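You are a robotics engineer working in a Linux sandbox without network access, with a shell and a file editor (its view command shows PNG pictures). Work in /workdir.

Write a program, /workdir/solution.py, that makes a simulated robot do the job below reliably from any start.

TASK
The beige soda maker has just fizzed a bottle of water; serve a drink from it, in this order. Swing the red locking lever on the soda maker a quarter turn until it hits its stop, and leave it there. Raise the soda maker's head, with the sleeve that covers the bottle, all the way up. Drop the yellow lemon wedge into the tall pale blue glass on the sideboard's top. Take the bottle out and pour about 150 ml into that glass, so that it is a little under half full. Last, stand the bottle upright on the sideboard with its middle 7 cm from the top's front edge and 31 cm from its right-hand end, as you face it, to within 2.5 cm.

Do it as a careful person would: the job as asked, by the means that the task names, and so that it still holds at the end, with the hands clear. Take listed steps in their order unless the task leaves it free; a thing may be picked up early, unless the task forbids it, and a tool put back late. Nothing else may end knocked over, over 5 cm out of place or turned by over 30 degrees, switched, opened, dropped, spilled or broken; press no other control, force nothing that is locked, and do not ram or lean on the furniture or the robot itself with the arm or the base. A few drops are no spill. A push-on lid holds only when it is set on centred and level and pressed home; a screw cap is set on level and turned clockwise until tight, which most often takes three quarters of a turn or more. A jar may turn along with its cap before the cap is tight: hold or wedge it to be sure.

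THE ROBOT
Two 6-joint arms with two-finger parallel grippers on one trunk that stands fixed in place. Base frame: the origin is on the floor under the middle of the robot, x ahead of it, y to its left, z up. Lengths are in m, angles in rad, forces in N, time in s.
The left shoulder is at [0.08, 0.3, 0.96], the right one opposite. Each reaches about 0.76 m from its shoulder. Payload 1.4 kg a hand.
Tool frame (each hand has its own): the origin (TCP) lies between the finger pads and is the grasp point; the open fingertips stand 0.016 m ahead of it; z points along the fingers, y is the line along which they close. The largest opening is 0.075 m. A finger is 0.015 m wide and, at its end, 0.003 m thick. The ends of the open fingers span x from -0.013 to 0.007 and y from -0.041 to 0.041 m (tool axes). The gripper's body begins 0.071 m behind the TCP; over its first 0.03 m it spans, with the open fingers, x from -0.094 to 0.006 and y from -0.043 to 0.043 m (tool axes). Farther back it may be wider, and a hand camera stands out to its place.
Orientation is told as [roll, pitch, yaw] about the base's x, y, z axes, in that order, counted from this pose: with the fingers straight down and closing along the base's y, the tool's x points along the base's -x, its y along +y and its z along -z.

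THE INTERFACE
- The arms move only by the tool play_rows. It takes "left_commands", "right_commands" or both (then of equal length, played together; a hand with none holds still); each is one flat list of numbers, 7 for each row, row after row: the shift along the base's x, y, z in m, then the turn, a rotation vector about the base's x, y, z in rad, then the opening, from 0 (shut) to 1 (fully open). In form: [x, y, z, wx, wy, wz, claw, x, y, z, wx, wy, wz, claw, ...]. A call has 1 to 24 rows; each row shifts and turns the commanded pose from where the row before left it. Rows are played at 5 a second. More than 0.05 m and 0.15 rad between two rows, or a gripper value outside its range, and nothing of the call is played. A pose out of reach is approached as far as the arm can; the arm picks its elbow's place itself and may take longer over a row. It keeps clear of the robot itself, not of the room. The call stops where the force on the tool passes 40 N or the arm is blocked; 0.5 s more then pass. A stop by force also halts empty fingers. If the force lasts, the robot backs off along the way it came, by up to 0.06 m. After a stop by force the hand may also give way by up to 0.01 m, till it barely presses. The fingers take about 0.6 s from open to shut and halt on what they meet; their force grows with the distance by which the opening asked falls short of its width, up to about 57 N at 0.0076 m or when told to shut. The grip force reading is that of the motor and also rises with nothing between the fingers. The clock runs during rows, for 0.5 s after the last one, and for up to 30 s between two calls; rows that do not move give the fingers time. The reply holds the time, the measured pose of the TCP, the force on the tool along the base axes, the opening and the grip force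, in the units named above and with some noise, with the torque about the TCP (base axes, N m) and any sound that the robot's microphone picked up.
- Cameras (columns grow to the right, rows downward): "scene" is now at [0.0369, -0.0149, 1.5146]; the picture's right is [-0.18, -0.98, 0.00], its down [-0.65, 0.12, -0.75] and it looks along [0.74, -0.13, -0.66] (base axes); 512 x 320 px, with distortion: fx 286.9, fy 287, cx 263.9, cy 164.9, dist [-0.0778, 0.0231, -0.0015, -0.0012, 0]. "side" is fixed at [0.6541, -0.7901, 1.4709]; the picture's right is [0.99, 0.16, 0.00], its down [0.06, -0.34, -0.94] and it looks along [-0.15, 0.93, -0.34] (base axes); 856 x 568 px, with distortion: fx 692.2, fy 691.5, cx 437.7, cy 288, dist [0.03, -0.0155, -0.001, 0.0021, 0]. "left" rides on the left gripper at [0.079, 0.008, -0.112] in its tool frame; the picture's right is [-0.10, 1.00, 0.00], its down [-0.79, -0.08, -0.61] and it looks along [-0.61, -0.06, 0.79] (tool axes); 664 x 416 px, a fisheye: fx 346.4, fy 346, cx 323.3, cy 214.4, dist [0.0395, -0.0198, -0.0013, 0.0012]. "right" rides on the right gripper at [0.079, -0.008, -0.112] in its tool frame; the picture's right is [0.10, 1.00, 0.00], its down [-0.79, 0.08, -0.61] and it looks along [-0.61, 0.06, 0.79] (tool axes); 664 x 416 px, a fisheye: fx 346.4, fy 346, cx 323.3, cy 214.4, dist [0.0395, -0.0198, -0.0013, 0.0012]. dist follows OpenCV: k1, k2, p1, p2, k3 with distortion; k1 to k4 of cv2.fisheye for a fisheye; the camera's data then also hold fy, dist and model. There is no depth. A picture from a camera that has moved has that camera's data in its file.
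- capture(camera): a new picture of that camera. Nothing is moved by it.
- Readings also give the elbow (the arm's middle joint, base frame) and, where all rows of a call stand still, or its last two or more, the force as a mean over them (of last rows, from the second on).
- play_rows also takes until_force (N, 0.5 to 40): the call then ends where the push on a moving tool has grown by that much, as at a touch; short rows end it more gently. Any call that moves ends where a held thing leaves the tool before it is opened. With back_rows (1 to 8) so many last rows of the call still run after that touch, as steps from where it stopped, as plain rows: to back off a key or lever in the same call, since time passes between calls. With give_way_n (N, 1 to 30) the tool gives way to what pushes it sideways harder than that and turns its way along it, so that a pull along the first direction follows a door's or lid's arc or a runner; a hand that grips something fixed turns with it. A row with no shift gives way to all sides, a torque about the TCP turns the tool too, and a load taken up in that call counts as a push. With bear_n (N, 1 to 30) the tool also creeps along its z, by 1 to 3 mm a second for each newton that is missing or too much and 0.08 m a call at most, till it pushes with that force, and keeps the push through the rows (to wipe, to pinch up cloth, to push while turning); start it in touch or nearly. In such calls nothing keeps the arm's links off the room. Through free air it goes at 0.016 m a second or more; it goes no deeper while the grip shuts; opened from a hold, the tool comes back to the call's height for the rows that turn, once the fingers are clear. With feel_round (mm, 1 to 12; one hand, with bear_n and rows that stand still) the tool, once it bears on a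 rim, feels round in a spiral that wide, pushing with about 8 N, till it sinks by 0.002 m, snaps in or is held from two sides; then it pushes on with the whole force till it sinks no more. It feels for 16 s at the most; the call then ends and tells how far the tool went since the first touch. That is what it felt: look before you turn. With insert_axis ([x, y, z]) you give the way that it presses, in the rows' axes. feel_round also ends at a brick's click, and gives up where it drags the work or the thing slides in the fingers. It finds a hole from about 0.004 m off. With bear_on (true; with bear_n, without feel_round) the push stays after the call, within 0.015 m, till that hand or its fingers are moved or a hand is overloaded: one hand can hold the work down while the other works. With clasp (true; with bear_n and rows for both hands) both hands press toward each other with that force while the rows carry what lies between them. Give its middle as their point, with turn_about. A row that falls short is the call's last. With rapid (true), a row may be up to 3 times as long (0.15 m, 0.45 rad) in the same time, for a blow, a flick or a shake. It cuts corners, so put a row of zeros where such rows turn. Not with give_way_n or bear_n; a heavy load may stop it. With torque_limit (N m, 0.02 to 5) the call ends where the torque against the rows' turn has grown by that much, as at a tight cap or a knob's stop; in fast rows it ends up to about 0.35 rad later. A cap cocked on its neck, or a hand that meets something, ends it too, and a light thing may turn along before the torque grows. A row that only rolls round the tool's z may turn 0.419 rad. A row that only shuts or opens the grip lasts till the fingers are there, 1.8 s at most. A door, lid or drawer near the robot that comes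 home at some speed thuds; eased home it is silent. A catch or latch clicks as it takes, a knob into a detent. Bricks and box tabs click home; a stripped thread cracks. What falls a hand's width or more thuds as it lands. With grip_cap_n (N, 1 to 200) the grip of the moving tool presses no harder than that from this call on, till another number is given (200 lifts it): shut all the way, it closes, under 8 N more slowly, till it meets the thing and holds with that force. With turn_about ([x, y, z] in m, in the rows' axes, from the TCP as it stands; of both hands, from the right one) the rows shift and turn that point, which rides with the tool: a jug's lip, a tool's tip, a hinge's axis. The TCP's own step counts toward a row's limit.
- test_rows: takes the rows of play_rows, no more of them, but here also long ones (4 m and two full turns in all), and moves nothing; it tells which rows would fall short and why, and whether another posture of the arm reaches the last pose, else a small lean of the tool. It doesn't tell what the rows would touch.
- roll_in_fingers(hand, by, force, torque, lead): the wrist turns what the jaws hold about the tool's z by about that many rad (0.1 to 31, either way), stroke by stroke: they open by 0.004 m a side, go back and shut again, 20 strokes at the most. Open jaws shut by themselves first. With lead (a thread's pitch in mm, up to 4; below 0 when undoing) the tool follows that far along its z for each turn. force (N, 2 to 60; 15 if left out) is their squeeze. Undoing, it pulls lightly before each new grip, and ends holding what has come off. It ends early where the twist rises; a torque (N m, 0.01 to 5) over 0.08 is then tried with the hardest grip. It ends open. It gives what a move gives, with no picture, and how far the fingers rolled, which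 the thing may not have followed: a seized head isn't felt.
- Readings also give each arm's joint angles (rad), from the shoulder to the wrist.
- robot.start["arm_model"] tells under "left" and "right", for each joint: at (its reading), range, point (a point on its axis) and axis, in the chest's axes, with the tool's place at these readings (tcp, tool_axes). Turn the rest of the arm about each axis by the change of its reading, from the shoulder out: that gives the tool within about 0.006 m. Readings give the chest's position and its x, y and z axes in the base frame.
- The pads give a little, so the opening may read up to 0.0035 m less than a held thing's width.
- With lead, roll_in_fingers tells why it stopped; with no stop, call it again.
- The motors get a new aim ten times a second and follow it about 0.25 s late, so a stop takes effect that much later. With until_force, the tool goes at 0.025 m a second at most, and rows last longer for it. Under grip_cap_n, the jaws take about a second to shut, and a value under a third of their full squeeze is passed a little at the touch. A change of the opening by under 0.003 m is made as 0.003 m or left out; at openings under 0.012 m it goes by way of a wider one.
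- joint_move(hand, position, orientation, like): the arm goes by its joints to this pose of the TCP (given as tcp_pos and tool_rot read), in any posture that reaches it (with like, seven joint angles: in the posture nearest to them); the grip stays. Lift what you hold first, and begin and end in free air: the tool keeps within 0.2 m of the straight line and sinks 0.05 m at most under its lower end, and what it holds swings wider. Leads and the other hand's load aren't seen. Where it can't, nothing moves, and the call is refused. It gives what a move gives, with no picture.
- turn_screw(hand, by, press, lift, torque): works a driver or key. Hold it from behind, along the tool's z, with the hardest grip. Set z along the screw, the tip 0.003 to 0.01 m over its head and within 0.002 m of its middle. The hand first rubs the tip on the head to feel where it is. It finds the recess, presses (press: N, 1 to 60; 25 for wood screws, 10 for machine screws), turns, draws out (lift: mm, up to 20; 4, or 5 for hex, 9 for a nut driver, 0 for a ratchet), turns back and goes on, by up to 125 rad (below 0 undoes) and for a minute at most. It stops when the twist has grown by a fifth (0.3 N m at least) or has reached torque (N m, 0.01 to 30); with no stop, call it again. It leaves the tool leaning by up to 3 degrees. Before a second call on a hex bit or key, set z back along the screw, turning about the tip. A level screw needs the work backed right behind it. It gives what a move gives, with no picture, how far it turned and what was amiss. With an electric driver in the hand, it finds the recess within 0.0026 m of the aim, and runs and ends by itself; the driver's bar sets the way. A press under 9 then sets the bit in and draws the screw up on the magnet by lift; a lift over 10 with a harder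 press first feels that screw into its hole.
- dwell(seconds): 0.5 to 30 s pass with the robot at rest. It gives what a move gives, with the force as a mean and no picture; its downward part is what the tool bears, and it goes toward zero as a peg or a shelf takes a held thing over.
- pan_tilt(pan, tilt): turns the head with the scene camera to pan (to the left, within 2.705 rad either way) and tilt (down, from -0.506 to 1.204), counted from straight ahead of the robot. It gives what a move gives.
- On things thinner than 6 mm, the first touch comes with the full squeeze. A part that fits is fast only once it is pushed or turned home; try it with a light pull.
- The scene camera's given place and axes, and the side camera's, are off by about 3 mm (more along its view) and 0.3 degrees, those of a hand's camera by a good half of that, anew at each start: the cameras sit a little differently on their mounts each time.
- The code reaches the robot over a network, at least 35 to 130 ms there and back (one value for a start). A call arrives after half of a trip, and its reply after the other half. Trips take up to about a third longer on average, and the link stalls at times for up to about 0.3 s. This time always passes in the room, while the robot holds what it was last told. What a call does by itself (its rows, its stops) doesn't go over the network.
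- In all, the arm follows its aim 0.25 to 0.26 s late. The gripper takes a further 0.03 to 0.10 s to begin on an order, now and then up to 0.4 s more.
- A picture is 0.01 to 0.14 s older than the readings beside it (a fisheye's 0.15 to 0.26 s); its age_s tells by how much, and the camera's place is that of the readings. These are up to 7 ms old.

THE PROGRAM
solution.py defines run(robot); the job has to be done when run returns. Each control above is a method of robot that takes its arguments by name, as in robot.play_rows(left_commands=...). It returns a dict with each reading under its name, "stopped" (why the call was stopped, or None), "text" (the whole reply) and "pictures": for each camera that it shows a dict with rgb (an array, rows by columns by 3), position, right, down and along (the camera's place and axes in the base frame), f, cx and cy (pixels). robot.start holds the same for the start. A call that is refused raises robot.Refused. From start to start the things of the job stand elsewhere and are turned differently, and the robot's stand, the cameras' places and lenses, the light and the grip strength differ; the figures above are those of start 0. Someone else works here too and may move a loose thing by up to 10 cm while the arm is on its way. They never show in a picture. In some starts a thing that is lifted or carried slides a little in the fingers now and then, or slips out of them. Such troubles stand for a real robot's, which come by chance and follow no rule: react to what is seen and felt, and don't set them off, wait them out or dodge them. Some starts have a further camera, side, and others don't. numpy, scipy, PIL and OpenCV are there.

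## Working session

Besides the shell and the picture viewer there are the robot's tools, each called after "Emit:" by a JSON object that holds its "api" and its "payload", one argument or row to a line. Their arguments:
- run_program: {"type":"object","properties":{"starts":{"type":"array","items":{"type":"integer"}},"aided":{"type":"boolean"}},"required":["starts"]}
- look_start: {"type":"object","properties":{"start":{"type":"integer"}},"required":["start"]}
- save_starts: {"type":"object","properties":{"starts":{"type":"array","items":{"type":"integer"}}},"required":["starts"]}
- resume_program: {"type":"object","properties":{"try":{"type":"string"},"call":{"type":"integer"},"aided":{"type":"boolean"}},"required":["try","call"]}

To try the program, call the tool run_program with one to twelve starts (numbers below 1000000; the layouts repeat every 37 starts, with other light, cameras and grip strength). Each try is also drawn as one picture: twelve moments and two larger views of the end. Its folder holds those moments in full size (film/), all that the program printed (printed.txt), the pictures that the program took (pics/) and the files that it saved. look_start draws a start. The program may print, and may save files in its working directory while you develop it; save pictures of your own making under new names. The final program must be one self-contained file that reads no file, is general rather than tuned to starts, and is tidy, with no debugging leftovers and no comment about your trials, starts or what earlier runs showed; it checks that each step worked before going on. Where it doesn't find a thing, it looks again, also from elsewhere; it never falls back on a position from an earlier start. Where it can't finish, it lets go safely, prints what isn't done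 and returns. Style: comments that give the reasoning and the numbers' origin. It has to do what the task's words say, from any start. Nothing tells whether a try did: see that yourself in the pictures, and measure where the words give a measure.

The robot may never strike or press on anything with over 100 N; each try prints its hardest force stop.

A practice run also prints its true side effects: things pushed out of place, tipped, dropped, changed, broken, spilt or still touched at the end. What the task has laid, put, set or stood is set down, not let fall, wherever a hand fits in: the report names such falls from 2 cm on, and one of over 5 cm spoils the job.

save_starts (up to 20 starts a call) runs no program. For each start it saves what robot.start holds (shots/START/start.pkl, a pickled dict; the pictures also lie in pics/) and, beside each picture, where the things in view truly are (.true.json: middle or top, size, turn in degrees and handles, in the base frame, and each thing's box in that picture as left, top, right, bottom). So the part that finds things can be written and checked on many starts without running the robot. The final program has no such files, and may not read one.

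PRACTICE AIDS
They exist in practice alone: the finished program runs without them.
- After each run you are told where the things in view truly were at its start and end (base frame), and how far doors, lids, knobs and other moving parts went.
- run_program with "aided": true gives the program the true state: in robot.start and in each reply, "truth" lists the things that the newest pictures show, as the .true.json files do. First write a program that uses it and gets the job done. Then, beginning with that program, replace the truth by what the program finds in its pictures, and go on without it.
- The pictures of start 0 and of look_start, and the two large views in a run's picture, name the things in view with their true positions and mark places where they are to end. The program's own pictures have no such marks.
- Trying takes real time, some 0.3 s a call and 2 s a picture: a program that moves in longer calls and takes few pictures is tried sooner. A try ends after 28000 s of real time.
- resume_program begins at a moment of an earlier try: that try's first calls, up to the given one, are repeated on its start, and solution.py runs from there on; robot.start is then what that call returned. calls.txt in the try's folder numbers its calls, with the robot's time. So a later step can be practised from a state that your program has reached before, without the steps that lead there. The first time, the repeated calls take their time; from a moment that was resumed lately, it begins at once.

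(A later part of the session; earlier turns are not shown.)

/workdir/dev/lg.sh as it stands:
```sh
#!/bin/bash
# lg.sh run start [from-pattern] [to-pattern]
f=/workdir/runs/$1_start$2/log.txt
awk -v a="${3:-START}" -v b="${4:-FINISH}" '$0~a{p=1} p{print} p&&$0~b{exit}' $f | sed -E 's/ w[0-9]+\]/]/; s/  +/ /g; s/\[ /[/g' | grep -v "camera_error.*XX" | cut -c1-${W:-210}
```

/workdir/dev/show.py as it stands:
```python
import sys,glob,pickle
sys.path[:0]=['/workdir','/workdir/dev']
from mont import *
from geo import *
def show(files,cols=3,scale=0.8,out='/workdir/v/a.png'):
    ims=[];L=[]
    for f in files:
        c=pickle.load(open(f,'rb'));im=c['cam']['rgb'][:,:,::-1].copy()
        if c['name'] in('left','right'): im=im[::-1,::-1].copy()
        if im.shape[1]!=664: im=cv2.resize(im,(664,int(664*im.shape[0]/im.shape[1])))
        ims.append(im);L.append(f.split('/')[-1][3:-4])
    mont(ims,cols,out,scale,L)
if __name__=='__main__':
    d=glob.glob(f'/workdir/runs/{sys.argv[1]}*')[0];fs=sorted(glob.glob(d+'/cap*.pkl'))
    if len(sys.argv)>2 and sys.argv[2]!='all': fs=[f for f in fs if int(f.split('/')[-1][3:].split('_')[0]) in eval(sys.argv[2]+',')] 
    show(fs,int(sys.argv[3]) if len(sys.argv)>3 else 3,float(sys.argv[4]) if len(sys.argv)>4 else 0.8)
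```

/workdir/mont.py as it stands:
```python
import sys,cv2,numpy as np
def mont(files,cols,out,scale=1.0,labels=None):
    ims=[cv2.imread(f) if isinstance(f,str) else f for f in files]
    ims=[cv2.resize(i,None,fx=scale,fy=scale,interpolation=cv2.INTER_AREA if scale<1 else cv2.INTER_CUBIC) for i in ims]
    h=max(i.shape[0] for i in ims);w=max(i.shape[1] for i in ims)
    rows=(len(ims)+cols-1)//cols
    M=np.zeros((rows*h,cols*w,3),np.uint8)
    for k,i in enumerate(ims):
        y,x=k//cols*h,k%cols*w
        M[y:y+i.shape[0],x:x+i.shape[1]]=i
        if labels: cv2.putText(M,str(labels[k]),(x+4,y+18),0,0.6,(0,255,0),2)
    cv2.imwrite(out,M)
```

Emit:
{"api": "run_program", "payload": {
  "starts": [523,525,528,532,535,538,539,541,543,552,536,524],
  "aided": false
}}

```text
start 523: the program ran to its end; ended at 202 s after 153 calls; force stops 0; side effects: none; picture: runs/054_start523/film.png
truly, at the start (base frame, m): soda maker catch middle [0.706, 0.006, 1.176], turned to 0.0 degrees (shut 0.0, open 90.0); soda maker head middle [0.657, 0.059, 1.132], slid to 0.135 (shut 0.0, open 0.138); lemon wedge middle [0.529, 0.091, 0.867], turned 88.0 degrees; tall glass middle [0.546, -0.105, 0.925], turned 180.0 degrees; soda bottle middle [0.656, 0.059, 0.989], turned 180.0 degrees; sideboard top [0.511, 0.81, 0.86], turned -180.0 degrees; filter spigot middle [0.644, 0.319, 1.044], turned to 0.0 degrees (shut 0.0, open 60.0); linen cupboard drawer middle [0.624, 0.15, 0.733], slid to 0.0 (shut 0.0, open 0.304); water filter middle [0.734, 0.319, 0.99], turned -90.0 degrees; filter reservoir middle [0.756, 0.319, 1.145], turned -90.0 degrees; fizz button middle [0.661, 0.059, 1.159], slid to -0.0 (shut 0.0, open 0.003); dispenser knob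 middle [0.606, 0.67, 1.026], turned to 0.0 degrees (shut 0.0, open 360.0)
truly, at the end (base frame, m): soda maker catch middle [0.697, 0.001, 1.176], turned to 90.0 degrees (shut 0.0, open 90.0); soda maker head middle [0.653, 0.06, 1.267], slid to 0.0001 (shut 0.0, open 0.138); lemon wedge middle [0.543, -0.111, 0.876], turned 161.0 degrees; tall glass middle [0.546, -0.105, 0.925], turned 180.0 degrees; soda bottle middle [0.52, 0.115, 0.975], turned 180.0 degrees; sideboard top [0.511, 0.81, 0.86], turned -180.0 degrees; dispenser knob middle [0.606, 0.67, 1.026], turned to 0.0 degrees (shut 0.0, open 360.0); filter spigot middle [0.644, 0.319, 1.044], turned to 0.0 degrees (shut 0.0, open 60.0); cereal dispenser middle [0.676, 0.67, 1.035], turned -90.0 degrees
truly, parts that move: soda maker catch turns from 0 (shut) to 90 (open) degrees: 0 at the start, 0 to 90 on the way, 90 at the end; soda maker head slides from 0 (shut) to 138 (open) mm: 135 at the start, 0 to 135 on the way, 0.1 at the end; filter spigot turns from 0 (shut) to 60 (open) degrees: 0 at the start, 0 to 0 on the way, 0 at the end; linen cupboard drawer slides from 0 (shut) to 304 (open) mm: 0 at the start, 0 to 0 on the way, 0 at the end; fizz button slides from 0 (shut) to 3 (open) mm: -0 at the start, -0 to -0 on the way, -0 at the end; dispenser knob turns from 0 (shut) to 360 (open) degrees: 0 at the start, 0 to 0 on the way, 0 at the end
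swing24 squee48 lift_80 serve115 pour_158 put_b170 put_b202 | seen 151 ml, bottle 397 -> 239 w1282

start 525: the program ran to its end; ended at 187 s after 142 calls; force stops 0; side effects: none; picture: runs/054_start525/film.png
truly, at the start (base frame, m): soda maker catch middle [0.637, -0.079, 1.176], turned to 0.0 degrees (shut 0.0, open 90.0); soda maker head middle [0.64, -0.006, 1.132], slid to 0.135 (shut 0.0, open 0.138); lemon wedge middle [0.611, 0.171, 0.867], turned -180.0 degrees; tall glass middle [0.51, -0.185, 0.925], turned 40.0 degrees; soda bottle middle [0.639, -0.006, 0.989], turned 135.0 degrees; sideboard top [0.969, 0.53, 0.86], turned 135.0 degrees; lid middle [0.566, -0.354, 0.868], turned 135.0 degrees; linen cupboard drawer middle [0.583, -0.017, 0.733], slid to 0.0 (shut 0.0, open 0.304); soda maker middle [0.671, -0.038, 1.08], turned -135.0 degrees
truly, at the end (base frame, m): soda maker catch middle [0.628, -0.078, 1.176], turned to 90.0 degrees (shut 0.0, open 90.0); soda maker head middle [0.635, -0.005, 1.267], slid to 0.0001 (shut 0.0, open 0.138); lemon wedge middle [0.517, -0.179, 0.876], turned 132.0 degrees; tall glass middle [0.51, -0.185, 0.925], turned 40.0 degrees; soda bottle middle [0.484, 0.038, 0.975], turned 133.0 degrees; sideboard top [0.969, 0.53, 0.86], turned 135.0 degrees; lid middle [0.566, -0.354, 0.868], turned 135.0 degrees
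truly, parts that move: soda maker catch turns from 0 (shut) to 90 (open) degrees: 0 at the start, 0 to 90 on the way, 90 at the end; soda maker head slides from 0 (shut) to 138 (open) mm: 135 at the start, 0 to 135 on the way, 0.1 at the end; linen cupboard drawer slides from 0 (shut) to 304 (open) mm: 0 at the start, 0 to 0 on the way, 0 at the end; filter spigot turns from 0 (shut) to 60 (open) degrees: 0 at the start, 0 to 0 on the way, 0 at the end; fizz button slides from 0 (shut) to 3 (open) mm: -0 at the start, -0 to -0 on the way, -0 at the end; dispenser knob turns from 0 (shut) to 360 (open) degrees: 0 at the start, 0 to 0 on the way, 0 at the end
swing28 squee49 lift_82 serve119 pour_167 put_b186 | seen 147 ml, bottle 394 -> 246 w1114

start 528: the program ran to its end; ended at 169 s after 131 calls; force stops 0; side effects: none; picture: runs/054_start528/film.png
truly, at the start (base frame, m): soda maker catch middle [0.72, -0.273, 1.176], turned to 0.0 degrees (shut 0.0, open 90.0); soda maker head middle [0.723, -0.2, 1.132], slid to 0.135 (shut 0.0, open 0.138); lemon wedge middle [0.718, 0.074, 0.867], turned 126.0 degrees; tall glass middle [0.411, -0.268, 0.925], turned 126.0 degrees; soda bottle middle [0.723, -0.199, 0.989], turned 135.0 degrees; sideboard top [1.04, 0.459, 0.86], turned 135.0 degrees; lid middle [0.636, -0.424, 0.868], turned 135.0 degrees
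truly, at the end (base frame, m): soda maker catch middle [0.71, -0.274, 1.176], turned to 90.0 degrees (shut 0.0, open 90.0); soda maker head middle [0.717, -0.201, 1.267], slid to 0.0001 (shut 0.0, open 0.138); lemon wedge middle [0.405, -0.276, 0.876], turned -13.0 degrees; tall glass middle [0.411, -0.268, 0.925], turned 126.0 degrees; soda bottle middle [0.551, -0.047, 0.975], turned 159.0 degrees; sideboard top [1.04, 0.459, 0.86], turned 135.0 degrees
truly, parts that move: soda maker catch turns from 0 (shut) to 90 (open) degrees: 0 at the start, 0 to 90 on the way, 90 at the end; soda maker head slides from 0 (shut) to 138 (open) mm: 135 at the start, 0 to 135 on the way, 0.1 at the end; fizz button slides from 0 (shut) to 3 (open) mm: -0 at the start, -0 to -0 on the way, -0 at the end; filter spigot turns from 0 (shut) to 60 (open) degrees: 0 at the start, 0 to 0 on the way, 0 at the end; linen cupboard drawer slides from 0 (shut) to 304 (open) mm: 0 at the start, 0 to 0 on the way, 0 at the end; dispenser knob turns from 0 (shut) to 360 (open) degrees: 0 at the start, 0 to 0 on the way, 0 at the end
swing24 squee49 lift_76 serve111 pour_154 put_b169 | seen 154 ml, bottle 397 -> 237 w1023

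start 532: the program ran to its end; ended at 178 s after 140 calls; force stops 0; side effects: none; picture: runs/054_start532/film.png
truly, at the start (base frame, m): soda maker catch middle [0.756, -0.118, 1.176], turned to 0.0 degrees (shut 0.0, open 90.0); soda maker head middle [0.707, -0.065, 1.132], slid to 0.135 (shut 0.0, open 0.138); lemon wedge middle [0.577, -0.02, 0.867], turned 3.0 degrees; tall glass middle [0.669, -0.195, 0.925], turned -34.0 degrees; soda bottle middle [0.706, -0.065, 0.989], turned 180.0 degrees; sideboard top [0.561, 0.71, 0.86], turned -180.0 degrees; filter spigot middle [0.694, 0.195, 1.044], turned to 0.0 degrees (shut 0.0, open 60.0); linen cupboard drawer middle [0.674, 0.05, 0.733], slid to 0.0 (shut 0.0, open 0.304); dispenser knob middle [0.656, 0.57, 1.026], turned to 0.0 degrees (shut 0.0, open 360.0); water filter middle [0.784, 0.195, 0.99], turned -90.0 degrees; cereal dispenser middle [0.726, 0.57, 1.035], turned -90.0 degrees
truly, at the end (base frame, m): soda maker catch middle [0.75, -0.124, 1.176], turned to 90.0 degrees (shut 0.0, open 90.0); soda maker head middle [0.704, -0.067, 1.267], slid to 0.0001 (shut 0.0, open 0.138); lemon wedge middle [0.764, -0.184, 0.876], turned -38.0 degrees; tall glass middle [0.756, -0.192, 0.925], turned -34.0 degrees; soda bottle middle [0.568, 0.017, 0.975], turned -163.0 degrees; sideboard top [0.561, 0.71, 0.86], turned -180.0 degrees; dispenser knob middle [0.656, 0.57, 1.026], turned to 0.0 degrees (shut 0.0, open 360.0); ice button middle [0.552, 0.86, 0.96], slid to -0.0 (shut 0.0, open 0.003); cereal dispenser middle [0.726, 0.57, 1.035], turned -90.0 degrees
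truly, parts that move: soda maker catch turns from 0 (shut) to 90 (open) degrees: 0 at the start, 0 to 90 on the way, 90 at the end; soda maker head slides from 0 (shut) to 138 (open) mm: 135 at the start, 0 to 135 on the way, 0.1 at the end; filter spigot turns from 0 (shut) to 60 (open) degrees: 0 at the start, 0 to 0 on the way, 0 at the end; linen cupboard drawer slides from 0 (shut) to 304 (open) mm: 0 at the start, 0 to 0 on the way, 0 at the end; dispenser knob turns from 0 (shut) to 360 (open) degrees: 0 at the start, 0 to 0 on the way, 0 at the end; ice button slides from 0 (shut) to 3 (open) mm: -0 at the start, -0 to -0 on the way, -0 at the end; fizz button slides from 0 (shut) to 3 (open) mm: -0 at the start, -0 to -0 on the way, -0 at the end
swing24 squee45 lift_75 serve108 pour_155 put_b177 | seen 138 ml, bottle 397 -> 256 w1076

start 535: the program ran to its end; ended at 214 s after 167 calls; force stops 0; side effects: soda bottle was dropped, not set down; picture: runs/054_start535/film.png
truly, at the start (base frame, m): soda maker catch middle [0.706, -0.071, 1.176], turned to 0.0 degrees (shut 0.0, open 90.0); soda maker head middle [0.657, -0.018, 1.132], slid to 0.135 (shut 0.0, open 0.138); lemon wedge middle [0.524, 0.161, 0.867], turned 155.0 degrees; tall glass middle [0.674, -0.216, 0.925], turned -112.0 degrees; soda bottle middle [0.656, -0.018, 0.989], turned 180.0 degrees; sideboard top [0.511, 0.71, 0.86], turned -180.0 degrees; filter spigot middle [0.644, 0.242, 1.044], turned to 0.0 degrees (shut 0.0, open 60.0); linen cupboard drawer middle [0.624, 0.05, 0.733], slid to 0.0 (shut 0.0, open 0.304); dispenser knob middle [0.606, 0.57, 1.026], turned to 0.0 degrees (shut 0.0, open 360.0); water filter middle [0.734, 0.242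, 0.99], turned -90.0 degrees; cereal dispenser middle [0.676, 0.57, 1.035], turned -90.0 degrees; filter reservoir middle [0.756, 0.242, 1.145], turned -90.0 degrees
truly, at the end (base frame, m): soda maker catch middle [0.699, -0.078, 1.176], turned to 90.0 degrees (shut 0.0, open 90.0); soda maker head middle [0.652, -0.021, 1.267], slid to 0.0001 (shut 0.0, open 0.138); lemon wedge middle [0.674, -0.228, 0.876], turned 26.0 degrees; tall glass middle [0.674, -0.216, 0.925], turned -112.0 degrees; soda bottle middle [0.51, -0.131, 0.975], turned -159.0 degrees; sideboard top [0.511, 0.71, 0.86], turned -180.0 degrees; dispenser knob middle [0.606, 0.57, 1.026], turned to 0.0 degrees (shut 0.0, open 360.0); cereal dispenser middle [0.676, 0.57, 1.035], turned -90.0 degrees; ice button middle [0.502, 0.86, 0.96], slid to -0.0 (shut 0.0, open 0.003); filter spigot middle [0.644, 0.242, 1.044], turned to 0.0 degrees (shut 0.0, open 60.0)
truly, parts that move: soda maker catch turns from 0 (shut) to 90 (open) degrees: 0 at the start, 0 to 90 on the way, 90 at the end; soda maker head slides from 0 (shut) to 138 (open) mm: 135 at the start, 0 to 135 on the way, 0.1 at the end; filter spigot turns from 0 (shut) to 60 (open) degrees: 0 at the start, 0 to 0 on the way, 0 at the end; linen cupboard drawer slides from 0 (shut) to 304 (open) mm: 0 at the start, 0 to 0 on the way, 0 at the end; dispenser knob turns from 0 (shut) to 360 (open) degrees: 0 at the start, 0 to 0 on the way, 0 at the end; ice button slides from 0 (shut) to 3 (open) mm: -0 at the start, -0 to -0 on the way, -0 at the end; fizz button slides from 0 (shut) to 3 (open) mm: -0 at the start, -0 to -0 on the way, -0 at the end
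Given up, because the right hand has no clear way.
Not done: pour the drink.
Not done: stand the bottle in its place.
swing24 squee45 lift_74 serve110 pour_drink!(the right hand was stopped: stopped in row 15 (right hand): the arm was blocked; the commanded pose is now the measured one) pour_drink!(the bottle slid in the fingers) pour_drink!(the right hand was stopped with its load: stopped (right hand): the held thing left the tool; the commanded pose is now the measured one) pour_drink!(something holds the right hand back) pour_drink!(something holds the right hand back) pour_drink!(something holds the right hand back) pour_drink!(something holds the right hand back) pour_drink!(the right hand has no clear way) w904

start 538: the program ran to its end; ended at 182 s after 144 calls; force stops 0; side effects: none; picture: runs/054_start538/film.png
truly, at the start (base frame, m): soda maker catch middle [0.588, -0.565, 1.176], turned to 0.0 degrees (shut 0.0, open 90.0); soda maker head middle [0.591, -0.492, 1.132], slid to 0.135 (shut 0.0, open 0.138); lemon wedge middle [0.624, -0.337, 0.867], turned 135.0 degrees; tall glass middle [0.463, -0.578, 0.925], turned -26.0 degrees; soda bottle middle [0.59, -0.491, 0.989], turned 135.0 degrees; sideboard top [0.899, 0.176, 0.86], turned 135.0 degrees; linen cupboard drawer middle [0.512, -0.371, 0.733], slid to 0.0 (shut 0.0, open 0.304); fizz button middle [0.594, -0.495, 1.159], slid to -0.0 (shut 0.0, open 0.003); filter spigot middle [0.766, -0.299, 1.044], turned to 0.0 degrees (shut 0.0, open 60.0); soda maker middle [0.622, -0.524, 1.08], turned -135.0 degrees; lid middle [0.495, -0.707, 0.868], turned 135.0 degrees
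truly, at the end (base frame, m): soda maker catch middle [0.58, -0.565, 1.176], turned to 90.0 degrees (shut 0.0, open 90.0); soda maker head middle [0.588, -0.492, 1.267], slid to 0.0001 (shut 0.0, open 0.138); lemon wedge middle [0.46, -0.588, 0.876], turned 166.0 degrees; tall glass middle [0.463, -0.578, 0.925], turned -26.0 degrees; soda bottle middle [0.417, -0.316, 0.975], turned 162.0 degrees
truly, parts that move: soda maker catch turns from 0 (shut) to 90 (open) degrees: 0 at the start, 0 to 90 on the way, 90 at the end; soda maker head slides from 0 (shut) to 138 (open) mm: 135 at the start, 0 to 135 on the way, 0.1 at the end; linen cupboard drawer slides from 0 (shut) to 304 (open) mm: 0 at the start, 0 to 0 on the way, 0 at the end; fizz button slides from 0 (shut) to 3 (open) mm: -0 at the start, -0 to -0 on the way, -0 at the end; filter spigot turns from 0 (shut) to 60 (open) degrees: 0 at the start, 0 to 0 on the way, 0 at the end; dispenser knob turns from 0 (shut) to 360 (open) degrees: 0 at the start, 0 to 0 on the way, 0 at the end
swing29 squee49 lift_75 serve112 pour_162 put_b181 | seen 150 ml, bottle 399 -> 248 w1084

start 539: the program ran to its end; ended at 183 s after 134 calls; force stops 0; side effects: none; picture: runs/054_start539/film.png
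truly, at the start (base frame, m): soda maker catch middle [0.666, -0.077, 1.176], turned to 0.0 degrees (shut 0.0, open 90.0); soda maker head middle [0.669, -0.005, 1.132], slid to 0.135 (shut 0.0, open 0.138); lemon wedge middle [0.702, 0.151, 0.867], turned 135.0 degrees; tall glass middle [0.436, 0.014, 0.925], turned -10.0 degrees; soda bottle middle [0.669, -0.004, 0.989], turned 135.0 degrees; sideboard top [0.969, 0.671, 0.86], turned 135.0 degrees; lid middle [0.566, -0.212, 0.868], turned 135.0 degrees; linen cupboard drawer middle [0.583, 0.124, 0.733], slid to 0.0 (shut 0.0, open 0.304); soda maker middle [0.7, -0.036, 1.08], turned -135.0 degrees
truly, at the end (base frame, m): soda maker catch middle [0.658, -0.077, 1.176], turned to 90.0 degrees (shut 0.0, open 90.0); soda maker head middle [0.666, -0.004, 1.267], slid to 0.0001 (shut 0.0, open 0.138); lemon wedge middle [0.439, 0.011, 0.876], turned 144.0 degrees; tall glass middle [0.436, 0.014, 0.925], turned -10.0 degrees; soda bottle middle [0.477, 0.175, 0.975], turned 149.0 degrees; sideboard top [0.969, 0.671, 0.86], turned 135.0 degrees
truly, parts that move: soda maker catch turns from 0 (shut) to 90 (open) degrees: 0 at the start, 0 to 90 on the way, 90 at the end; soda maker head slides from 0 (shut) to 138 (open) mm: 135 at the start, 0 to 135 on the way, 0.1 at the end; linen cupboard drawer slides from 0 (shut) to 304 (open) mm: 0 at the start, 0 to 0 on the way, 0 at the end; fizz button slides from 0 (shut) to 3 (open) mm: -0 at the start, -0 to -0 on the way, -0 at the end; filter spigot turns from 0 (shut) to 60 (open) degrees: 0 at the start, 0 to 0 on the way, 0 at the end; dispenser knob turns from 0 (shut) to 360 (open) degrees: 0 at the start, 0 to 0 on the way, 0 at the end
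swing_lever!(the lever didn't go far enough) swing50 squee67 lift_98 serve134 pour_171 put_b183 | seen 142 ml, bottle 397 -> 239 w1005

start 541: the program ran to its end; ended at 181 s after 133 calls; force stops 0; side effects: none; picture: runs/054_start541/film.png
truly, at the start (base frame, m): soda maker catch middle [0.706, -0.026, 1.176], turned to 0.0 degrees (shut 0.0, open 90.0); soda maker head middle [0.657, 0.027, 1.132], slid to 0.135 (shut 0.0, open 0.138); lemon wedge middle [0.568, 0.121, 0.867], turned -161.0 degrees; tall glass middle [0.622, -0.183, 0.925], turned 136.0 degrees; soda bottle middle [0.656, 0.027, 0.989], turned 180.0 degrees; filter spigot middle [0.644, 0.287, 1.044], turned to 0.0 degrees (shut 0.0, open 60.0); linen cupboard drawer middle [0.624, 0.1, 0.733], slid to 0.0 (shut 0.0, open 0.304); water filter middle [0.734, 0.287, 0.99], turned -90.0 degrees; dispenser knob middle [0.606, 0.62, 1.026], turned to 0.0 degrees (shut 0.0, open 360.0); filter reservoir middle [0.756, 0.287, 1.145], turned -90.0 degrees; cereal dispenser middle [0.676, 0.62, 1.035], turned -90.0 degrees
truly, at the end (base frame, m): soda maker catch middle [0.697, -0.029, 1.176], turned to 90.0 degrees (shut 0.0, open 90.0); soda maker head middle [0.653, 0.03, 1.267], slid to 0.0001 (shut 0.0, open 0.138); lemon wedge middle [0.618, -0.181, 0.876], turned -163.0 degrees; tall glass middle [0.622, -0.183, 0.925], turned 136.0 degrees; soda bottle middle [0.51, 0.062, 0.975], turned -175.0 degrees; sideboard top [0.511, 0.76, 0.86], turned -180.0 degrees; dispenser knob middle [0.606, 0.62, 1.026], turned to 0.0 degrees (shut 0.0, open 360.0); ice button middle [0.502, 0.91, 0.96], slid to -0.0 (shut 0.0, open 0.003); cereal dispenser middle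 [0.676, 0.62, 1.035], turned -90.0 degrees
truly, parts that move: soda maker catch turns from 0 (shut) to 90 (open) degrees: 0 at the start, 0 to 90 on the way, 90 at the end; soda maker head slides from 0 (shut) to 138 (open) mm: 135 at the start, 0 to 135 on the way, 0.1 at the end; filter spigot turns from 0 (shut) to 60 (open) degrees: 0 at the start, 0 to 0 on the way, 0 at the end; linen cupboard drawer slides from 0 (shut) to 304 (open) mm: 0 at the start, 0 to 0 on the way, 0 at the end; dispenser knob turns from 0 (shut) to 360 (open) degrees: 0 at the start, 0 to 0 on the way, 0 at the end; fizz button slides from 0 (shut) to 3 (open) mm: -0 at the start, -0 to -0 on the way, -0 at the end; ice button slides from 0 (shut) to 3 (open) mm: -0 at the start, -0 to -0 on the way, -0 at the end
swing25 squee44 lift_76 serve111 pour_159 put_b181 | seen 142 ml, bottle 397 -> 256 w1092

start 543: the program ran to its end; ended at 176 s after 129 calls; force stops 0; side effects: none; picture: runs/054_start543/film.png
truly, at the start (base frame, m): soda maker catch middle [0.658, -0.21, 1.176], turned to 0.0 degrees (shut 0.0, open 90.0); soda maker head middle [0.661, -0.138, 1.132], slid to 0.135 (shut 0.0, open 0.138); lemon wedge middle [0.635, 0.124, 0.867], turned -160.0 degrees; tall glass middle [0.359, -0.231, 0.925], turned 45.0 degrees; soda bottle middle [0.66, -0.137, 0.989], turned 135.0 degrees; sideboard top [0.969, 0.53, 0.86], turned 135.0 degrees; lid middle [0.566, -0.354, 0.868], turned 135.0 degrees; soda maker middle [0.692, -0.169, 1.08], turned -135.0 degrees; linen cupboard drawer middle [0.583, -0.017, 0.733], slid to 0.0 (shut 0.0, open 0.304); fizz button middle [0.664, -0.141, 1.159], slid to -0.0 (shut 0.0, open 0.003)
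truly, at the end (base frame, m): soda maker catch middle [0.65, -0.212, 1.176], turned to 90.0 degrees (shut 0.0, open 90.0); soda maker head middle [0.658, -0.139, 1.267], slid to 0.0001 (shut 0.0, open 0.138); lemon wedge middle [0.363, -0.234, 0.876], turned 125.0 degrees; tall glass middle [0.359, -0.231, 0.925], turned 45.0 degrees; soda bottle middle [0.495, 0.031, 0.975], turned 159.0 degrees; sideboard top [0.969, 0.53, 0.86], turned 135.0 degrees
truly, parts that move: soda maker catch turns from 0 (shut) to 90 (open) degrees: 0 at the start, 0 to 90 on the way, 90 at the end; soda maker head slides from 0 (shut) to 138 (open) mm: 135 at the start, 0 to 135 on the way, 0.1 at the end; linen cupboard drawer slides from 0 (shut) to 304 (open) mm: 0 at the start, 0 to 0 on the way, 0 at the end; fizz button slides from 0 (shut) to 3 (open) mm: -0 at the start, -0 to -0 on the way, -0 at the end; filter spigot turns from 0 (shut) to 60 (open) degrees: 0 at the start, 0 to 0 on the way, 0 at the end; dispenser knob turns from 0 (shut) to 360 (open) degrees: 0 at the start, 0 to 0 on the way, 0 at the end
swing28 squee47 lift_76 serve114 pour_159 put_b176 | seen 139 ml, bottle 401 -> 251 w1078

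start 552: the program ran to its end; ended at 191 s after 145 calls; force stops 0; side effects: none; picture: runs/054_start552/film.png
truly, at the start (base frame, m): soda maker catch middle [0.658, -0.069, 1.176], turned to 0.0 degrees (shut 0.0, open 90.0); soda maker head middle [0.661, 0.004, 1.132], slid to 0.135 (shut 0.0, open 0.138); lemon wedge middle [0.694, 0.159, 0.867], turned 135.0 degrees; tall glass middle [0.441, -0.049, 0.925], turned -102.0 degrees; soda bottle middle [0.66, 0.004, 0.989], turned 135.0 degrees; sideboard top [0.969, 0.671, 0.86], turned 135.0 degrees; lid middle [0.566, -0.212, 0.868], turned 135.0 degrees; linen cupboard drawer middle [0.583, 0.124, 0.733], slid to 0.0 (shut 0.0, open 0.304); soda maker middle [0.692, -0.028, 1.08], turned -135.0 degrees
truly, at the end (base frame, m): soda maker catch middle [0.65, -0.068, 1.176], turned to 90.0 degrees (shut 0.0, open 90.0); soda maker head middle [0.658, 0.004, 1.267], slid to 0.0001 (shut 0.0, open 0.138); lemon wedge middle [0.44, -0.057, 0.876], turned 152.0 degrees; tall glass middle [0.441, -0.049, 0.925], turned -101.0 degrees; soda bottle middle [0.475, 0.172, 0.975], turned 148.0 degrees; sideboard top [0.969, 0.671, 0.86], turned 135.0 degrees
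truly, parts that move: soda maker catch turns from 0 (shut) to 90 (open) degrees: 0 at the start, 0 to 90 on the way, 90 at the end; soda maker head slides from 0 (shut) to 138 (open) mm: 135 at the start, 0 to 135 on the way, 0.1 at the end; linen cupboard drawer slides from 0 (shut) to 304 (open) mm: 0 at the start, 0 to 0 on the way, 0 at the end; fizz button slides from 0 (shut) to 3 (open) mm: -0 at the start, -0 to -0 on the way, -0 at the end; filter spigot turns from 0 (shut) to 60 (open) degrees: 0 at the start, 0 to 0 on the way, 0 at the end; dispenser knob turns from 0 (shut) to 360 (open) degrees: 0 at the start, 0 to 0 on the way, 0 at the end
swing26 squee48 lift_82 serve_lemon!(the lemon wedge isn't where it was seen) serve137 pour_178 put_b191 | seen 138 ml, bottle 399 -> 251 w1150

start 536: the program ran to its end; ended at 170 s after 130 calls; force stops 0; side effects: none; picture: runs/054_start536/film.png
truly, at the start (base frame, m): soda maker catch middle [0.706, 0.097, 1.176], turned to 0.0 degrees (shut 0.0, open 90.0); soda maker head middle [0.657, 0.15, 1.132], slid to 0.135 (shut 0.0, open 0.138); lemon wedge middle [0.506, 0.151, 0.867], turned -176.0 degrees; tall glass middle [0.499, -0.118, 0.925], turned 31.0 degrees; soda bottle middle [0.656, 0.15, 0.989], turned 180.0 degrees; sideboard top [0.511, 0.76, 0.86], turned -180.0 degrees; filter spigot middle [0.644, 0.41, 1.044], turned to 0.0 degrees (shut 0.0, open 60.0); linen cupboard drawer middle [0.624, 0.1, 0.733], slid to 0.0 (shut 0.0, open 0.304); water filter middle [0.734, 0.41, 0.99], turned -90.0 degrees; fizz button middle [0.661, 0.15, 1.159], slid to -0.0 (shut 0.0, open 0.003); dispenser knob middle [0.606, 0.62, 1.026], turned to 0.0 degrees (shut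 0.0, open 360.0); soda maker middle [0.701, 0.15, 1.08], turned -90.0 degrees; cereal dispenser middle [0.676, 0.62, 1.035], turned -90.0 degrees
truly, at the end (base frame, m): soda maker catch middle [0.699, 0.092, 1.176], turned to 90.0 degrees (shut 0.0, open 90.0); soda maker head middle [0.654, 0.151, 1.267], slid to 0.0001 (shut 0.0, open 0.138); lemon wedge middle [0.495, -0.122, 0.876], turned 175.0 degrees; tall glass middle [0.499, -0.118, 0.925], turned 31.0 degrees; soda bottle middle [0.522, 0.07, 0.975], turned 168.0 degrees; sideboard top [0.511, 0.76, 0.86], turned -180.0 degrees; dispenser knob middle [0.606, 0.62, 1.026], turned to 0.0 degrees (shut 0.0, open 360.0); filter spigot middle [0.644, 0.41, 1.044], turned to 0.0 degrees (shut 0.0, open 60.0)
truly, parts that move: soda maker catch turns from 0 (shut) to 90 (open) degrees: 0 at the start, 0 to 90 on the way, 90 at the end; soda maker head slides from 0 (shut) to 138 (open) mm: 135 at the start, 0 to 135 on the way, 0.1 at the end; filter spigot turns from 0 (shut) to 60 (open) degrees: 0 at the start, 0 to 0 on the way, 0 at the end; linen cupboard drawer slides from 0 (shut) to 304 (open) mm: 0 at the start, 0 to 0 on the way, 0 at the end; fizz button slides from 0 (shut) to 3 (open) mm: -0 at the start, -0 to -0 on the way, -0 at the end; dispenser knob turns from 0 (shut) to 360 (open) degrees: 0 at the start, 0 to 0 on the way, 0 at the end
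swing23 swing38 squee60 lift_85 serve118 pour_156 put_b170 | seen 142 ml, bottle 392 -> 246 w1004

start 524: the program ran to its end; ended at 194 s after 159 calls; force stops 0; side effects: none; picture: runs/054_start524/film.png
truly, at the start (base frame, m): soda maker catch middle [0.706, 0.028, 1.176], turned to 0.0 degrees (shut 0.0, open 90.0); soda maker head middle [0.657, 0.081, 1.132], slid to 0.135 (shut 0.0, open 0.138); lemon wedge middle [0.468, 0.251, 0.867], turned 60.0 degrees; tall glass middle [0.68, -0.101, 0.925], turned 155.0 degrees; soda bottle middle [0.656, 0.081, 0.989], turned 180.0 degrees; linen cupboard drawer middle [0.624, 0.2, 0.733], slid to 0.0 (shut 0.0, open 0.304); filter spigot middle [0.644, 0.341, 1.044], turned to 0.0 degrees (shut 0.0, open 60.0); water filter middle [0.734, 0.341, 0.99], turned -90.0 degrees; fizz button middle [0.661, 0.081, 1.159], slid to -0.0 (shut 0.0, open 0.003); filter reservoir middle [0.756, 0.341, 1.145], turned -90.0 degrees
truly, at the end (base frame, m): soda maker catch middle [0.697, 0.024, 1.176], turned to 90.0 degrees (shut 0.0, open 90.0); soda maker head middle [0.653, 0.082, 1.267], slid to 0.0001 (shut 0.0, open 0.138); lemon wedge middle [0.684, -0.101, 0.876], turned -3.0 degrees; tall glass middle [0.68, -0.101, 0.925], turned 155.0 degrees; soda bottle middle [0.514, 0.165, 0.975], turned -172.0 degrees; sideboard top [0.511, 0.86, 0.86], turned -180.0 degrees; dispenser knob middle [0.606, 0.72, 1.026], turned to 0.0 degrees (shut 0.0, open 360.0); filter spigot middle [0.644, 0.341, 1.044], turned to 0.0 degrees (shut 0.0, open 60.0)
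truly, parts that move: soda maker catch turns from 0 (shut) to 90 (open) degrees: 0 at the start, 0 to 90 on the way, 90 at the end; soda maker head slides from 0 (shut) to 138 (open) mm: 135 at the start, 0 to 135 on the way, 0.1 at the end; linen cupboard drawer slides from 0 (shut) to 304 (open) mm: 0 at the start, 0 to 0 on the way, 0 at the end; filter spigot turns from 0 (shut) to 60 (open) degrees: 0 at the start, 0 to 0 on the way, 0 at the end; fizz button slides from 0 (shut) to 3 (open) mm: -0 at the start, -0 to -0 on the way, -0 at the end; dispenser knob turns from 0 (shut) to 360 (open) degrees: 0 at the start, 0 to 0 on the way, 0 at the end
swing24 squee45 lift_75 serve_lemon!(the lemon wedge isn't where it was seen) serve122 pour_drink!(the right hand was stopped: stopped in row 15 (right hand): the arm was blocked; the commanded pose is now the measured one) pour_172 put_b194 | seen 153 ml, bottle 394 -> 232 w1068
```

```bash
cd /workdir && W=190 bash dev/lg.sh 054 535 "BEGIN pour" "FINISH" | grep -v "fit_moving\|locate_glass\|locate_maker" | head -110
```

```text
[74 110s] BEGIN pour_drink
[75 110s] bottle_holds 403.7716250063014
[75 110s] plan_take r c0.34 room 15 spare 63 p [648 -24 1094] az 25 pitch 8 wyaw 0 roll -0 gap 0.075 
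[77 114s] camera_error score 0.73 n 500 shift [-4 -5 0] turn [0.6 0.7 -0.3]
[77 114s] learn r cap 27 moved [-3 -6 0] total [25 2 -33] [-4. 5.5 1.2] at [576 -65 1090]
[79 117s] trim miss [-1 0 0] [-0.1 -0.2 0. ] lead [-1 0 0]
[80 117s] camera_error score 0.67 n 488 shift [1 3 -2] turn [0.2 -0.3 -0.2]
[80 117s] learn r cap 28 moved [0 2 -2] total [27 3 -34] [-3.9 5.2 1. ] at [622 -34 1092]
[82 120s] trim miss [-1 0 0] [0.2 -0.3 -0.1] lead [-1 -1 3]
[83 121s] set_gap 0.000 -> 0.0378 F 55.1 miss [-1 0 1]
[84 125s] !! ['stopped in row 15 (right hand): the arm was blocked; the commanded pose is now the measured one']
[84 125s] TROUBLE pour_drink the right hand was stopped: stopped in row 15 (right hand): the arm was blocked; the commanded pose is now the measured one | 
[86 125s] camera_error score 0.74 n 208 shift [-1 0 0] turn [-0. -0. 0.]
[87 125s] find_glass None true None
[87 125s] BEGIN pour_drink
[87 125s] plan_pour r c0.24 room 42 spare 46 p [689 -337 1110] az 8 pitch 8 wyaw 15 roll 2 gap 0.035 hand=1
[96 134s] sight_grip mouth [5 0 -4] swivel 7.4 gap 0.0347 tilt 
[98 137s] tilt_to 30.0 miss [-1 -1 9] [0.3 -2. -0.3] bottle 
[99 138s] tilt_to 55.0 miss [-1 -1 4] [0.8 -1.2 -0.5] bottle 
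[100 139s] tilt_to 71.2 miss [2 1 7] [0.4 -2. -0.2] bottle 
[101 139s] camera_error score 0.62 n 878 shift [7 2 -1] turn [1.1 0.3 1.4]
[101 139s] learn r cap 33 moved [5 6 0] total [25 0 -33] [-0.7 6.4 2.7] at [681 -235 1054]
[102 139s] sight_grip mouth [10 2 -7] swivel 12.3 gap 0.0347 tilt 
[103 142s] tilt_to 55.0 miss [0 -2 20] [0.6 -3.9 -1.1] bottle 
[104 143s] tilt_to 30.0 miss [0 -2 9] [-0. -2. -1.] bottle 
[106 144s] tilt_to 0.0 miss [2 -1 4] [-0.3 -1.2 -0.2] bottle 
[106 144s] TROUBLE pour_drink the bottle slid in the fingers | 
[108 144s] camera_error score 0.74 n 243 shift [-1 -1 1] turn [0.1 0. -0. ]
[109 144s] find_glass [682 -217 0] true None
[109 144s] BEGIN pour_drink
[109 144s] plan_pour r c0.21 room 42 spare 48 p [695 -338 1121] az 8 pitch -4 wyaw 15 roll -1 gap 0.035 hand=1
[111 146s] sight_grip mouth [10 2 -6] swivel 12.4 gap 0.0347 tilt 
[111 146s] plan_stand_aside r c0.06 room 88 spare 69 p [512 148 1091] az 45 pitch -4 wyaw 0 roll -0 gap 0.075 
[118 154s] !! ['stopped (right hand): the held thing left the tool; the commanded pose is now the measured one']
[118 154s] TROUBLE pour_drink the right hand was stopped with its load: stopped (right hand): the held thing left the tool; the commanded pose is now the measured one | 
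[119 155s] set_gap 0.040 -> 0.0400 F 0.0 miss [-18 41 -5]
[123 159s] camera_error score 0.74 n 243 shift [-1 -1 1] turn [0.1 -0. 0. ]
[124 159s] find_glass [681 -216 0] true None
[125 159s] find_near [512 -128 860] | 
[125 159s] BEGIN pour_drink
[125 159s] plan_take r c0.70 room 108 spare 43 p [504 -127 1080] az -9 pitch 8 wyaw -45 roll -8 gap 0.075 
[127 164s] camera_error score 0.67 n 197 shift [-21 -3 -1] turn [-0.9 -0.1 -4.1]
[127 164s] learn r cap 43 moved [-23 -9 -1] total [3 8 -26] [-5.1 5.3 -1.4] at [429 -167 1021]
[128 166s] TROUBLE pour_drink something holds the right hand back | 
[132 171s] camera_error score 0.73 n 243 shift [0 0 1] turn [0. -0. -0.]
[133 171s] find_glass [680 -216 0] true None
[134 171s] find_near [514 -130 860] | 
[134 171s] BEGIN pour_drink
[134 171s] plan_take r c0.81 room 106 spare 44 p [509 -136 1080] az 51 pitch 8 wyaw 45 roll 8 gap 0.075 
[136 176s] camera_error score 0.80 n 355 shift [1 -3 7] turn [-0. 0.5 2.3]
[136 176s] learn r cap 48 moved [-2 0 6] total [15 2 -20] [0.5 6.2 0.8] at [481 -236 1032]
[137 178s] TROUBLE pour_drink something holds the right hand back | 
[141 184s] camera_error score 0.74 n 243 shift [0 -1 1] turn [0.1 0. -0. ]
[142 184s] find_glass [681 -216 0] true None
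[143 184s] find_near [514 -130 860] | 
[143 184s] BEGIN pour_drink
[143 184s] plan_take r c0.90 room 106 spare 47 p [507 -133 1080] az 21 pitch 8 wyaw -0 roll -0 gap 0.075 
[145 189s] camera_error score 0.74 n 253 shift [10 -2 -5] turn [1. -1.1 -0. ]
[145 189s] learn r cap 53 moved [8 -3 -3] total [23 5 -33] [-1.7 5.7 0.8] at [463 -209 1027]
[146 191s] TROUBLE pour_drink something holds the right hand back | 
[150 196s] camera_error score 0.74 n 243 shift [-1 -1 1] turn [0.1 0. -0. ]
[151 196s] find_glass [681 -217 0] true None
[152 196s] find_near [514 -131 860] | 
[152 196s] BEGIN pour_drink
[152 196s] plan_take r c0.92 room 106 spare 38 p [506 -128 1080] az -20 pitch 8 wyaw -57 roll -13 gap 0.075 
[154 201s] camera_error score 0.69 n 218 shift [9 -19 -1] turn [-0.8 -0.5 0.6]
[154 201s] learn r cap 58 moved [8 -17 0] total [27 -2 -22] [-5.3 4.1 1.4] at [466 -165 1024]
[155 203s] TROUBLE pour_drink something holds the right hand back | 
[159 208s] camera_error score 0.74 n 243 shift [-1 0 1] turn [0.1 -0. -0. ]
[160 208s] find_glass [681 -216 0] true None
[161 208s] find_near [515 -131 860] | 
[161 208s] BEGIN pour_drink
[161 208s] plan_take r c1.04 room 105 spare 29 p [512 -138 1080] az 70 pitch 8 wyaw 69 roll 21 gap 0.075 
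[161 208s] TROUBLE pour_drink the right hand has no clear way | 
[165 212s] camera_error score 0.74 n 243 shift [-1 -1 1] turn [0.1 0. -0. ]
[166 212s] find_glass [681 -216 0] true None
[167 212s] find_near [515 -131 860] | 
[167 212s] FINISH 
```

View /workdir/runs/054_start535/film.png

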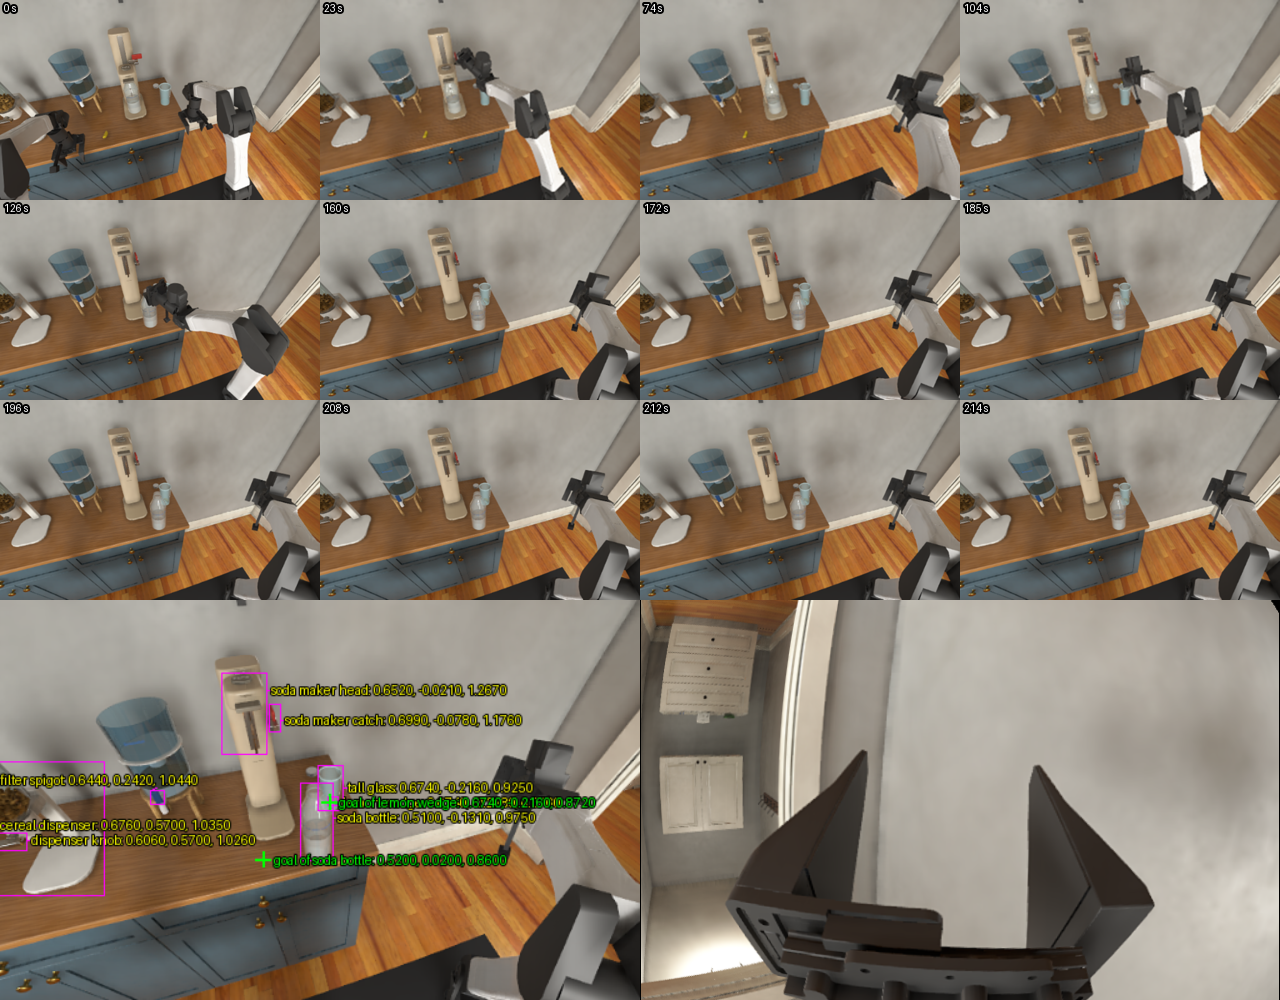

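```bash
cd /workdir && cat dev/rw.py; python3 dev/rw.py 054_start535 right 82 120 | cut -c1-170; python3 dev/show.py 054_start535 "29,32,34,37" 2 1
```

```text
import sys,re,glob
# rw.py run_start side from to
d=glob.glob(f'/workdir/runs/{sys.argv[1]}')[0];s=sys.argv[2];a,b=int(sys.argv[3]),int(sys.argv[4])
for l in open(d+'/raw.txt'):
    n=int(l.split()[0])
    if a<=n<=b and 'time_s' in l:
        parts=l.strip().split(' | ')
        keep=[p.replace(s+'_','') for p in parts[1:] if (p.startswith(s) and not 'elbow' in p and not 'torque' in p) or not p.startswith(('left','right','chest','head','stops so'))]
        print(parts[0].replace('_commands','')[:90],'|',' '.join(keep).replace(', ',','))
82 play_rows {'right': 1} time_s: 120.0 | tcp_pos: [0.6224,-0.0282,1.1277] tool_rot: [3.053,-1.325,-2.634] force: [0.1,0.0,-2.6] finger_gap: 0.0745 grasp_force: 0.2 joint
83 play_rows {'right': 3, 'grip_cap_n': 200} time_s: 121.3 | tcp_pos: [0.6223,-0.0278,1.1276] tool_rot: [3.072,-1.326,-2.651] force: [0.9,0.2,-0.3] mean force: [0.13,0.67
84 play_rows {'right': 15} time_s: 125.4 | tcp_pos: [0.5172,-0.0954,1.1143] tool_rot: [2.979,-1.426,-2.562] force: [-1.4,-0.5,-1.6] finger_gap: 0.0373 grasp_force: 52.3 j
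88 joint_move {'hand': 'right', 'position': [0.46273209288127776, -0.11968742394337242, 1. | tcp_pos: [0.4697,-0.1158,1.1598] tool_rot: [2.951,-1.442,-2.534] force: [5.0,
89 joint_move {'hand': 'right', 'position': [0.43440767207802566, -0.15756431284765982, 1. | tcp_pos: [0.4449,-0.1537,1.206] tool_rot: [2.983,-1.435,-2.609] force: [0.8,0
90 joint_move {'hand': 'right', 'position': [0.4794923138516166, -0.19160079830497967, 1.2 | tcp_pos: [0.4874,-0.1905,1.2067] tool_rot: [3.007,-1.417,-2.709] force: [-6.8
91 joint_move {'hand': 'right', 'position': [0.5137296450081621, -0.2360213558595071, 1.27 | tcp_pos: [0.5233,-0.2361,1.2143] tool_rot: [3.045,-1.393,-2.828] force: [-5.8
92 joint_move {'hand': 'right', 'position': [0.5423995522766187, -0.2877977693368233, 1.28 | tcp_pos: [0.5535,-0.2896,1.2221] tool_rot: [3.105,-1.368,-2.962] force: [-3.7
93 joint_move {'hand': 'right', 'position': [0.5929312728742244, -0.3203855956639204, 1.25 | tcp_pos: [0.6037,-0.3212,1.1894] tool_rot: [3.126,-1.36,-3.014] force: [-3.5,
94 joint_move {'hand': 'right', 'position': [0.6443477538489285, -0.32595035803114997, 1.2 | tcp_pos: [0.6535,-0.3256,1.1455] tool_rot: [3.128,-1.356,-3.016] force: [-10.
95 joint_move {'hand': 'right', 'position': [0.6571640892225672, -0.3273374591983433, 1.20 | tcp_pos: [0.665,-0.3274,1.1377] tool_rot: [3.129,-1.356,-3.018] force: [-7.8,
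97 joint_move {'hand': 'right', 'position': [0.6518757470834979, -0.3002583772305573, 1.21 | tcp_pos: [0.6658,-0.302,1.1294] tool_rot: [-2.065,-1.271,2.171] force: [3.8,-
98 joint_move {'hand': 'right', 'position': [0.6513778306209321, -0.2792188260125572, 1.21 | tcp_pos: [0.6633,-0.2777,1.1315] tool_rot: [-1.74,-1.045,1.844] force: [6.5,-
99 joint_move {'hand': 'right', 'position': [0.6520878120064549, -0.2438049578466055, 1.17 | tcp_pos: [0.657,-0.242,1.1181] tool_rot: [-1.616,-0.609,1.77] force: [3.5,0.3
100 joint_move {'hand': 'right', 'position': [0.657147933604162, -0.2340230868936334, 1.15 | tcp_pos: [0.6553,-0.2333,1.0871] tool_rot: [-1.45,-0.335,1.726] force: [-7.3,
103 joint_move {'hand': 'right', 'position': [0.6458126193785795, -0.2481047365755816, 1.1 | tcp_pos: [0.6545,-0.2443,1.1049] tool_rot: [-1.503,-0.612,1.618] force: [-0.3
104 joint_move {'hand': 'right', 'position': [0.6519184347222953, -0.28984644918478064, 1. | tcp_pos: [0.6615,-0.2846,1.1369] tool_rot: [-1.597,-1.052,1.655] force: [-0.3
105 joint_move {'hand': 'right', 'position': [0.6637224355706104, -0.31168898476882967, 1. | tcp_pos: [0.6649,-0.3088,1.1488] tool_rot: [-1.644,-1.299,1.71] force: [-11.7
106 joint_move {'hand': 'right', 'position': [0.668931399428048, -0.3336067034202834, 1.21 | tcp_pos: [0.6708,-0.3322,1.15] tool_rot: [-2.38,-1.552,2.466] force: [-8.5,2.
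110 joint_move {'hand': 'right', 'position': [0.6695305926210737, -0.3340056324377489, 1.2 | tcp_pos: [0.671,-0.3331,1.1501] tool_rot: [-2.381,-1.552,2.464] force: [-6.6,
112 joint_move {'hand': 'right', 'position': [0.6072966300151805, -0.32740753899933217, 1. | tcp_pos: [0.6155,-0.3276,1.165] tool_rot: [-1.436,-1.56,1.52] force: [9.2,-1.
113 joint_move {'hand': 'right', 'position': [0.551230271536635, -0.3214633397791115, 1.23 | tcp_pos: [0.5582,-0.3214,1.1824] tool_rot: [-2.21,-1.553,2.293] force: [7.6,0
114 joint_move {'hand': 'right', 'position': [0.5129439199068688, -0.26710536862789447, 1. | tcp_pos: [0.5211,-0.2662,1.1941] tool_rot: [-2.723,-1.551,2.892] force: [5.4,
115 joint_move {'hand': 'right', 'position': [0.51013200118926, -0.22082904494185474, 1.24 | tcp_pos: [0.5162,-0.2198,1.1921] tool_rot: [-2.881,-1.561,3.128] force: [-0.8
116 joint_move {'hand': 'right', 'position': [0.49945218792070833, -0.1755188961365236, 1. | tcp_pos: [0.5061,-0.1738,1.1919] tool_rot: [-2.924,-1.564,-3.026] force: [0.4
117 joint_move {'hand': 'right', 'position': [0.4841430794856344, -0.13161001289616137, 1. | tcp_pos: [0.4916,-0.1279,1.1922] tool_rot: [-2.841,-1.564,-3.03] force: [3.4,
118 joint_move {'hand': 'right', 'position': [0.46438527770057414, -0.0895805248274918, 1. | tcp_pos: [0.4893,-0.1274,1.2063] tool_rot: [-3.12,-1.518,-2.745] force: [-2.8
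119 play_rows {'right': 3, 'grip_cap_n': 200} time_s: 154.8 | tcp_pos: [0.4895,-0.1279,1.2054] tool_rot: [-3.129,-1.522,-2.737] force: [-2.4,-1.0,-1.4] mean force: [-2.52
120 play_rows {'right': 4} time_s: 156.2 | tcp_pos: [0.5146,-0.1688,1.1651] tool_rot: [-0.101,-1.511,0.434] force: [-2.5,1.0,0.6] finger_gap: 0.04 grasp_force: 0.0 joint 
```

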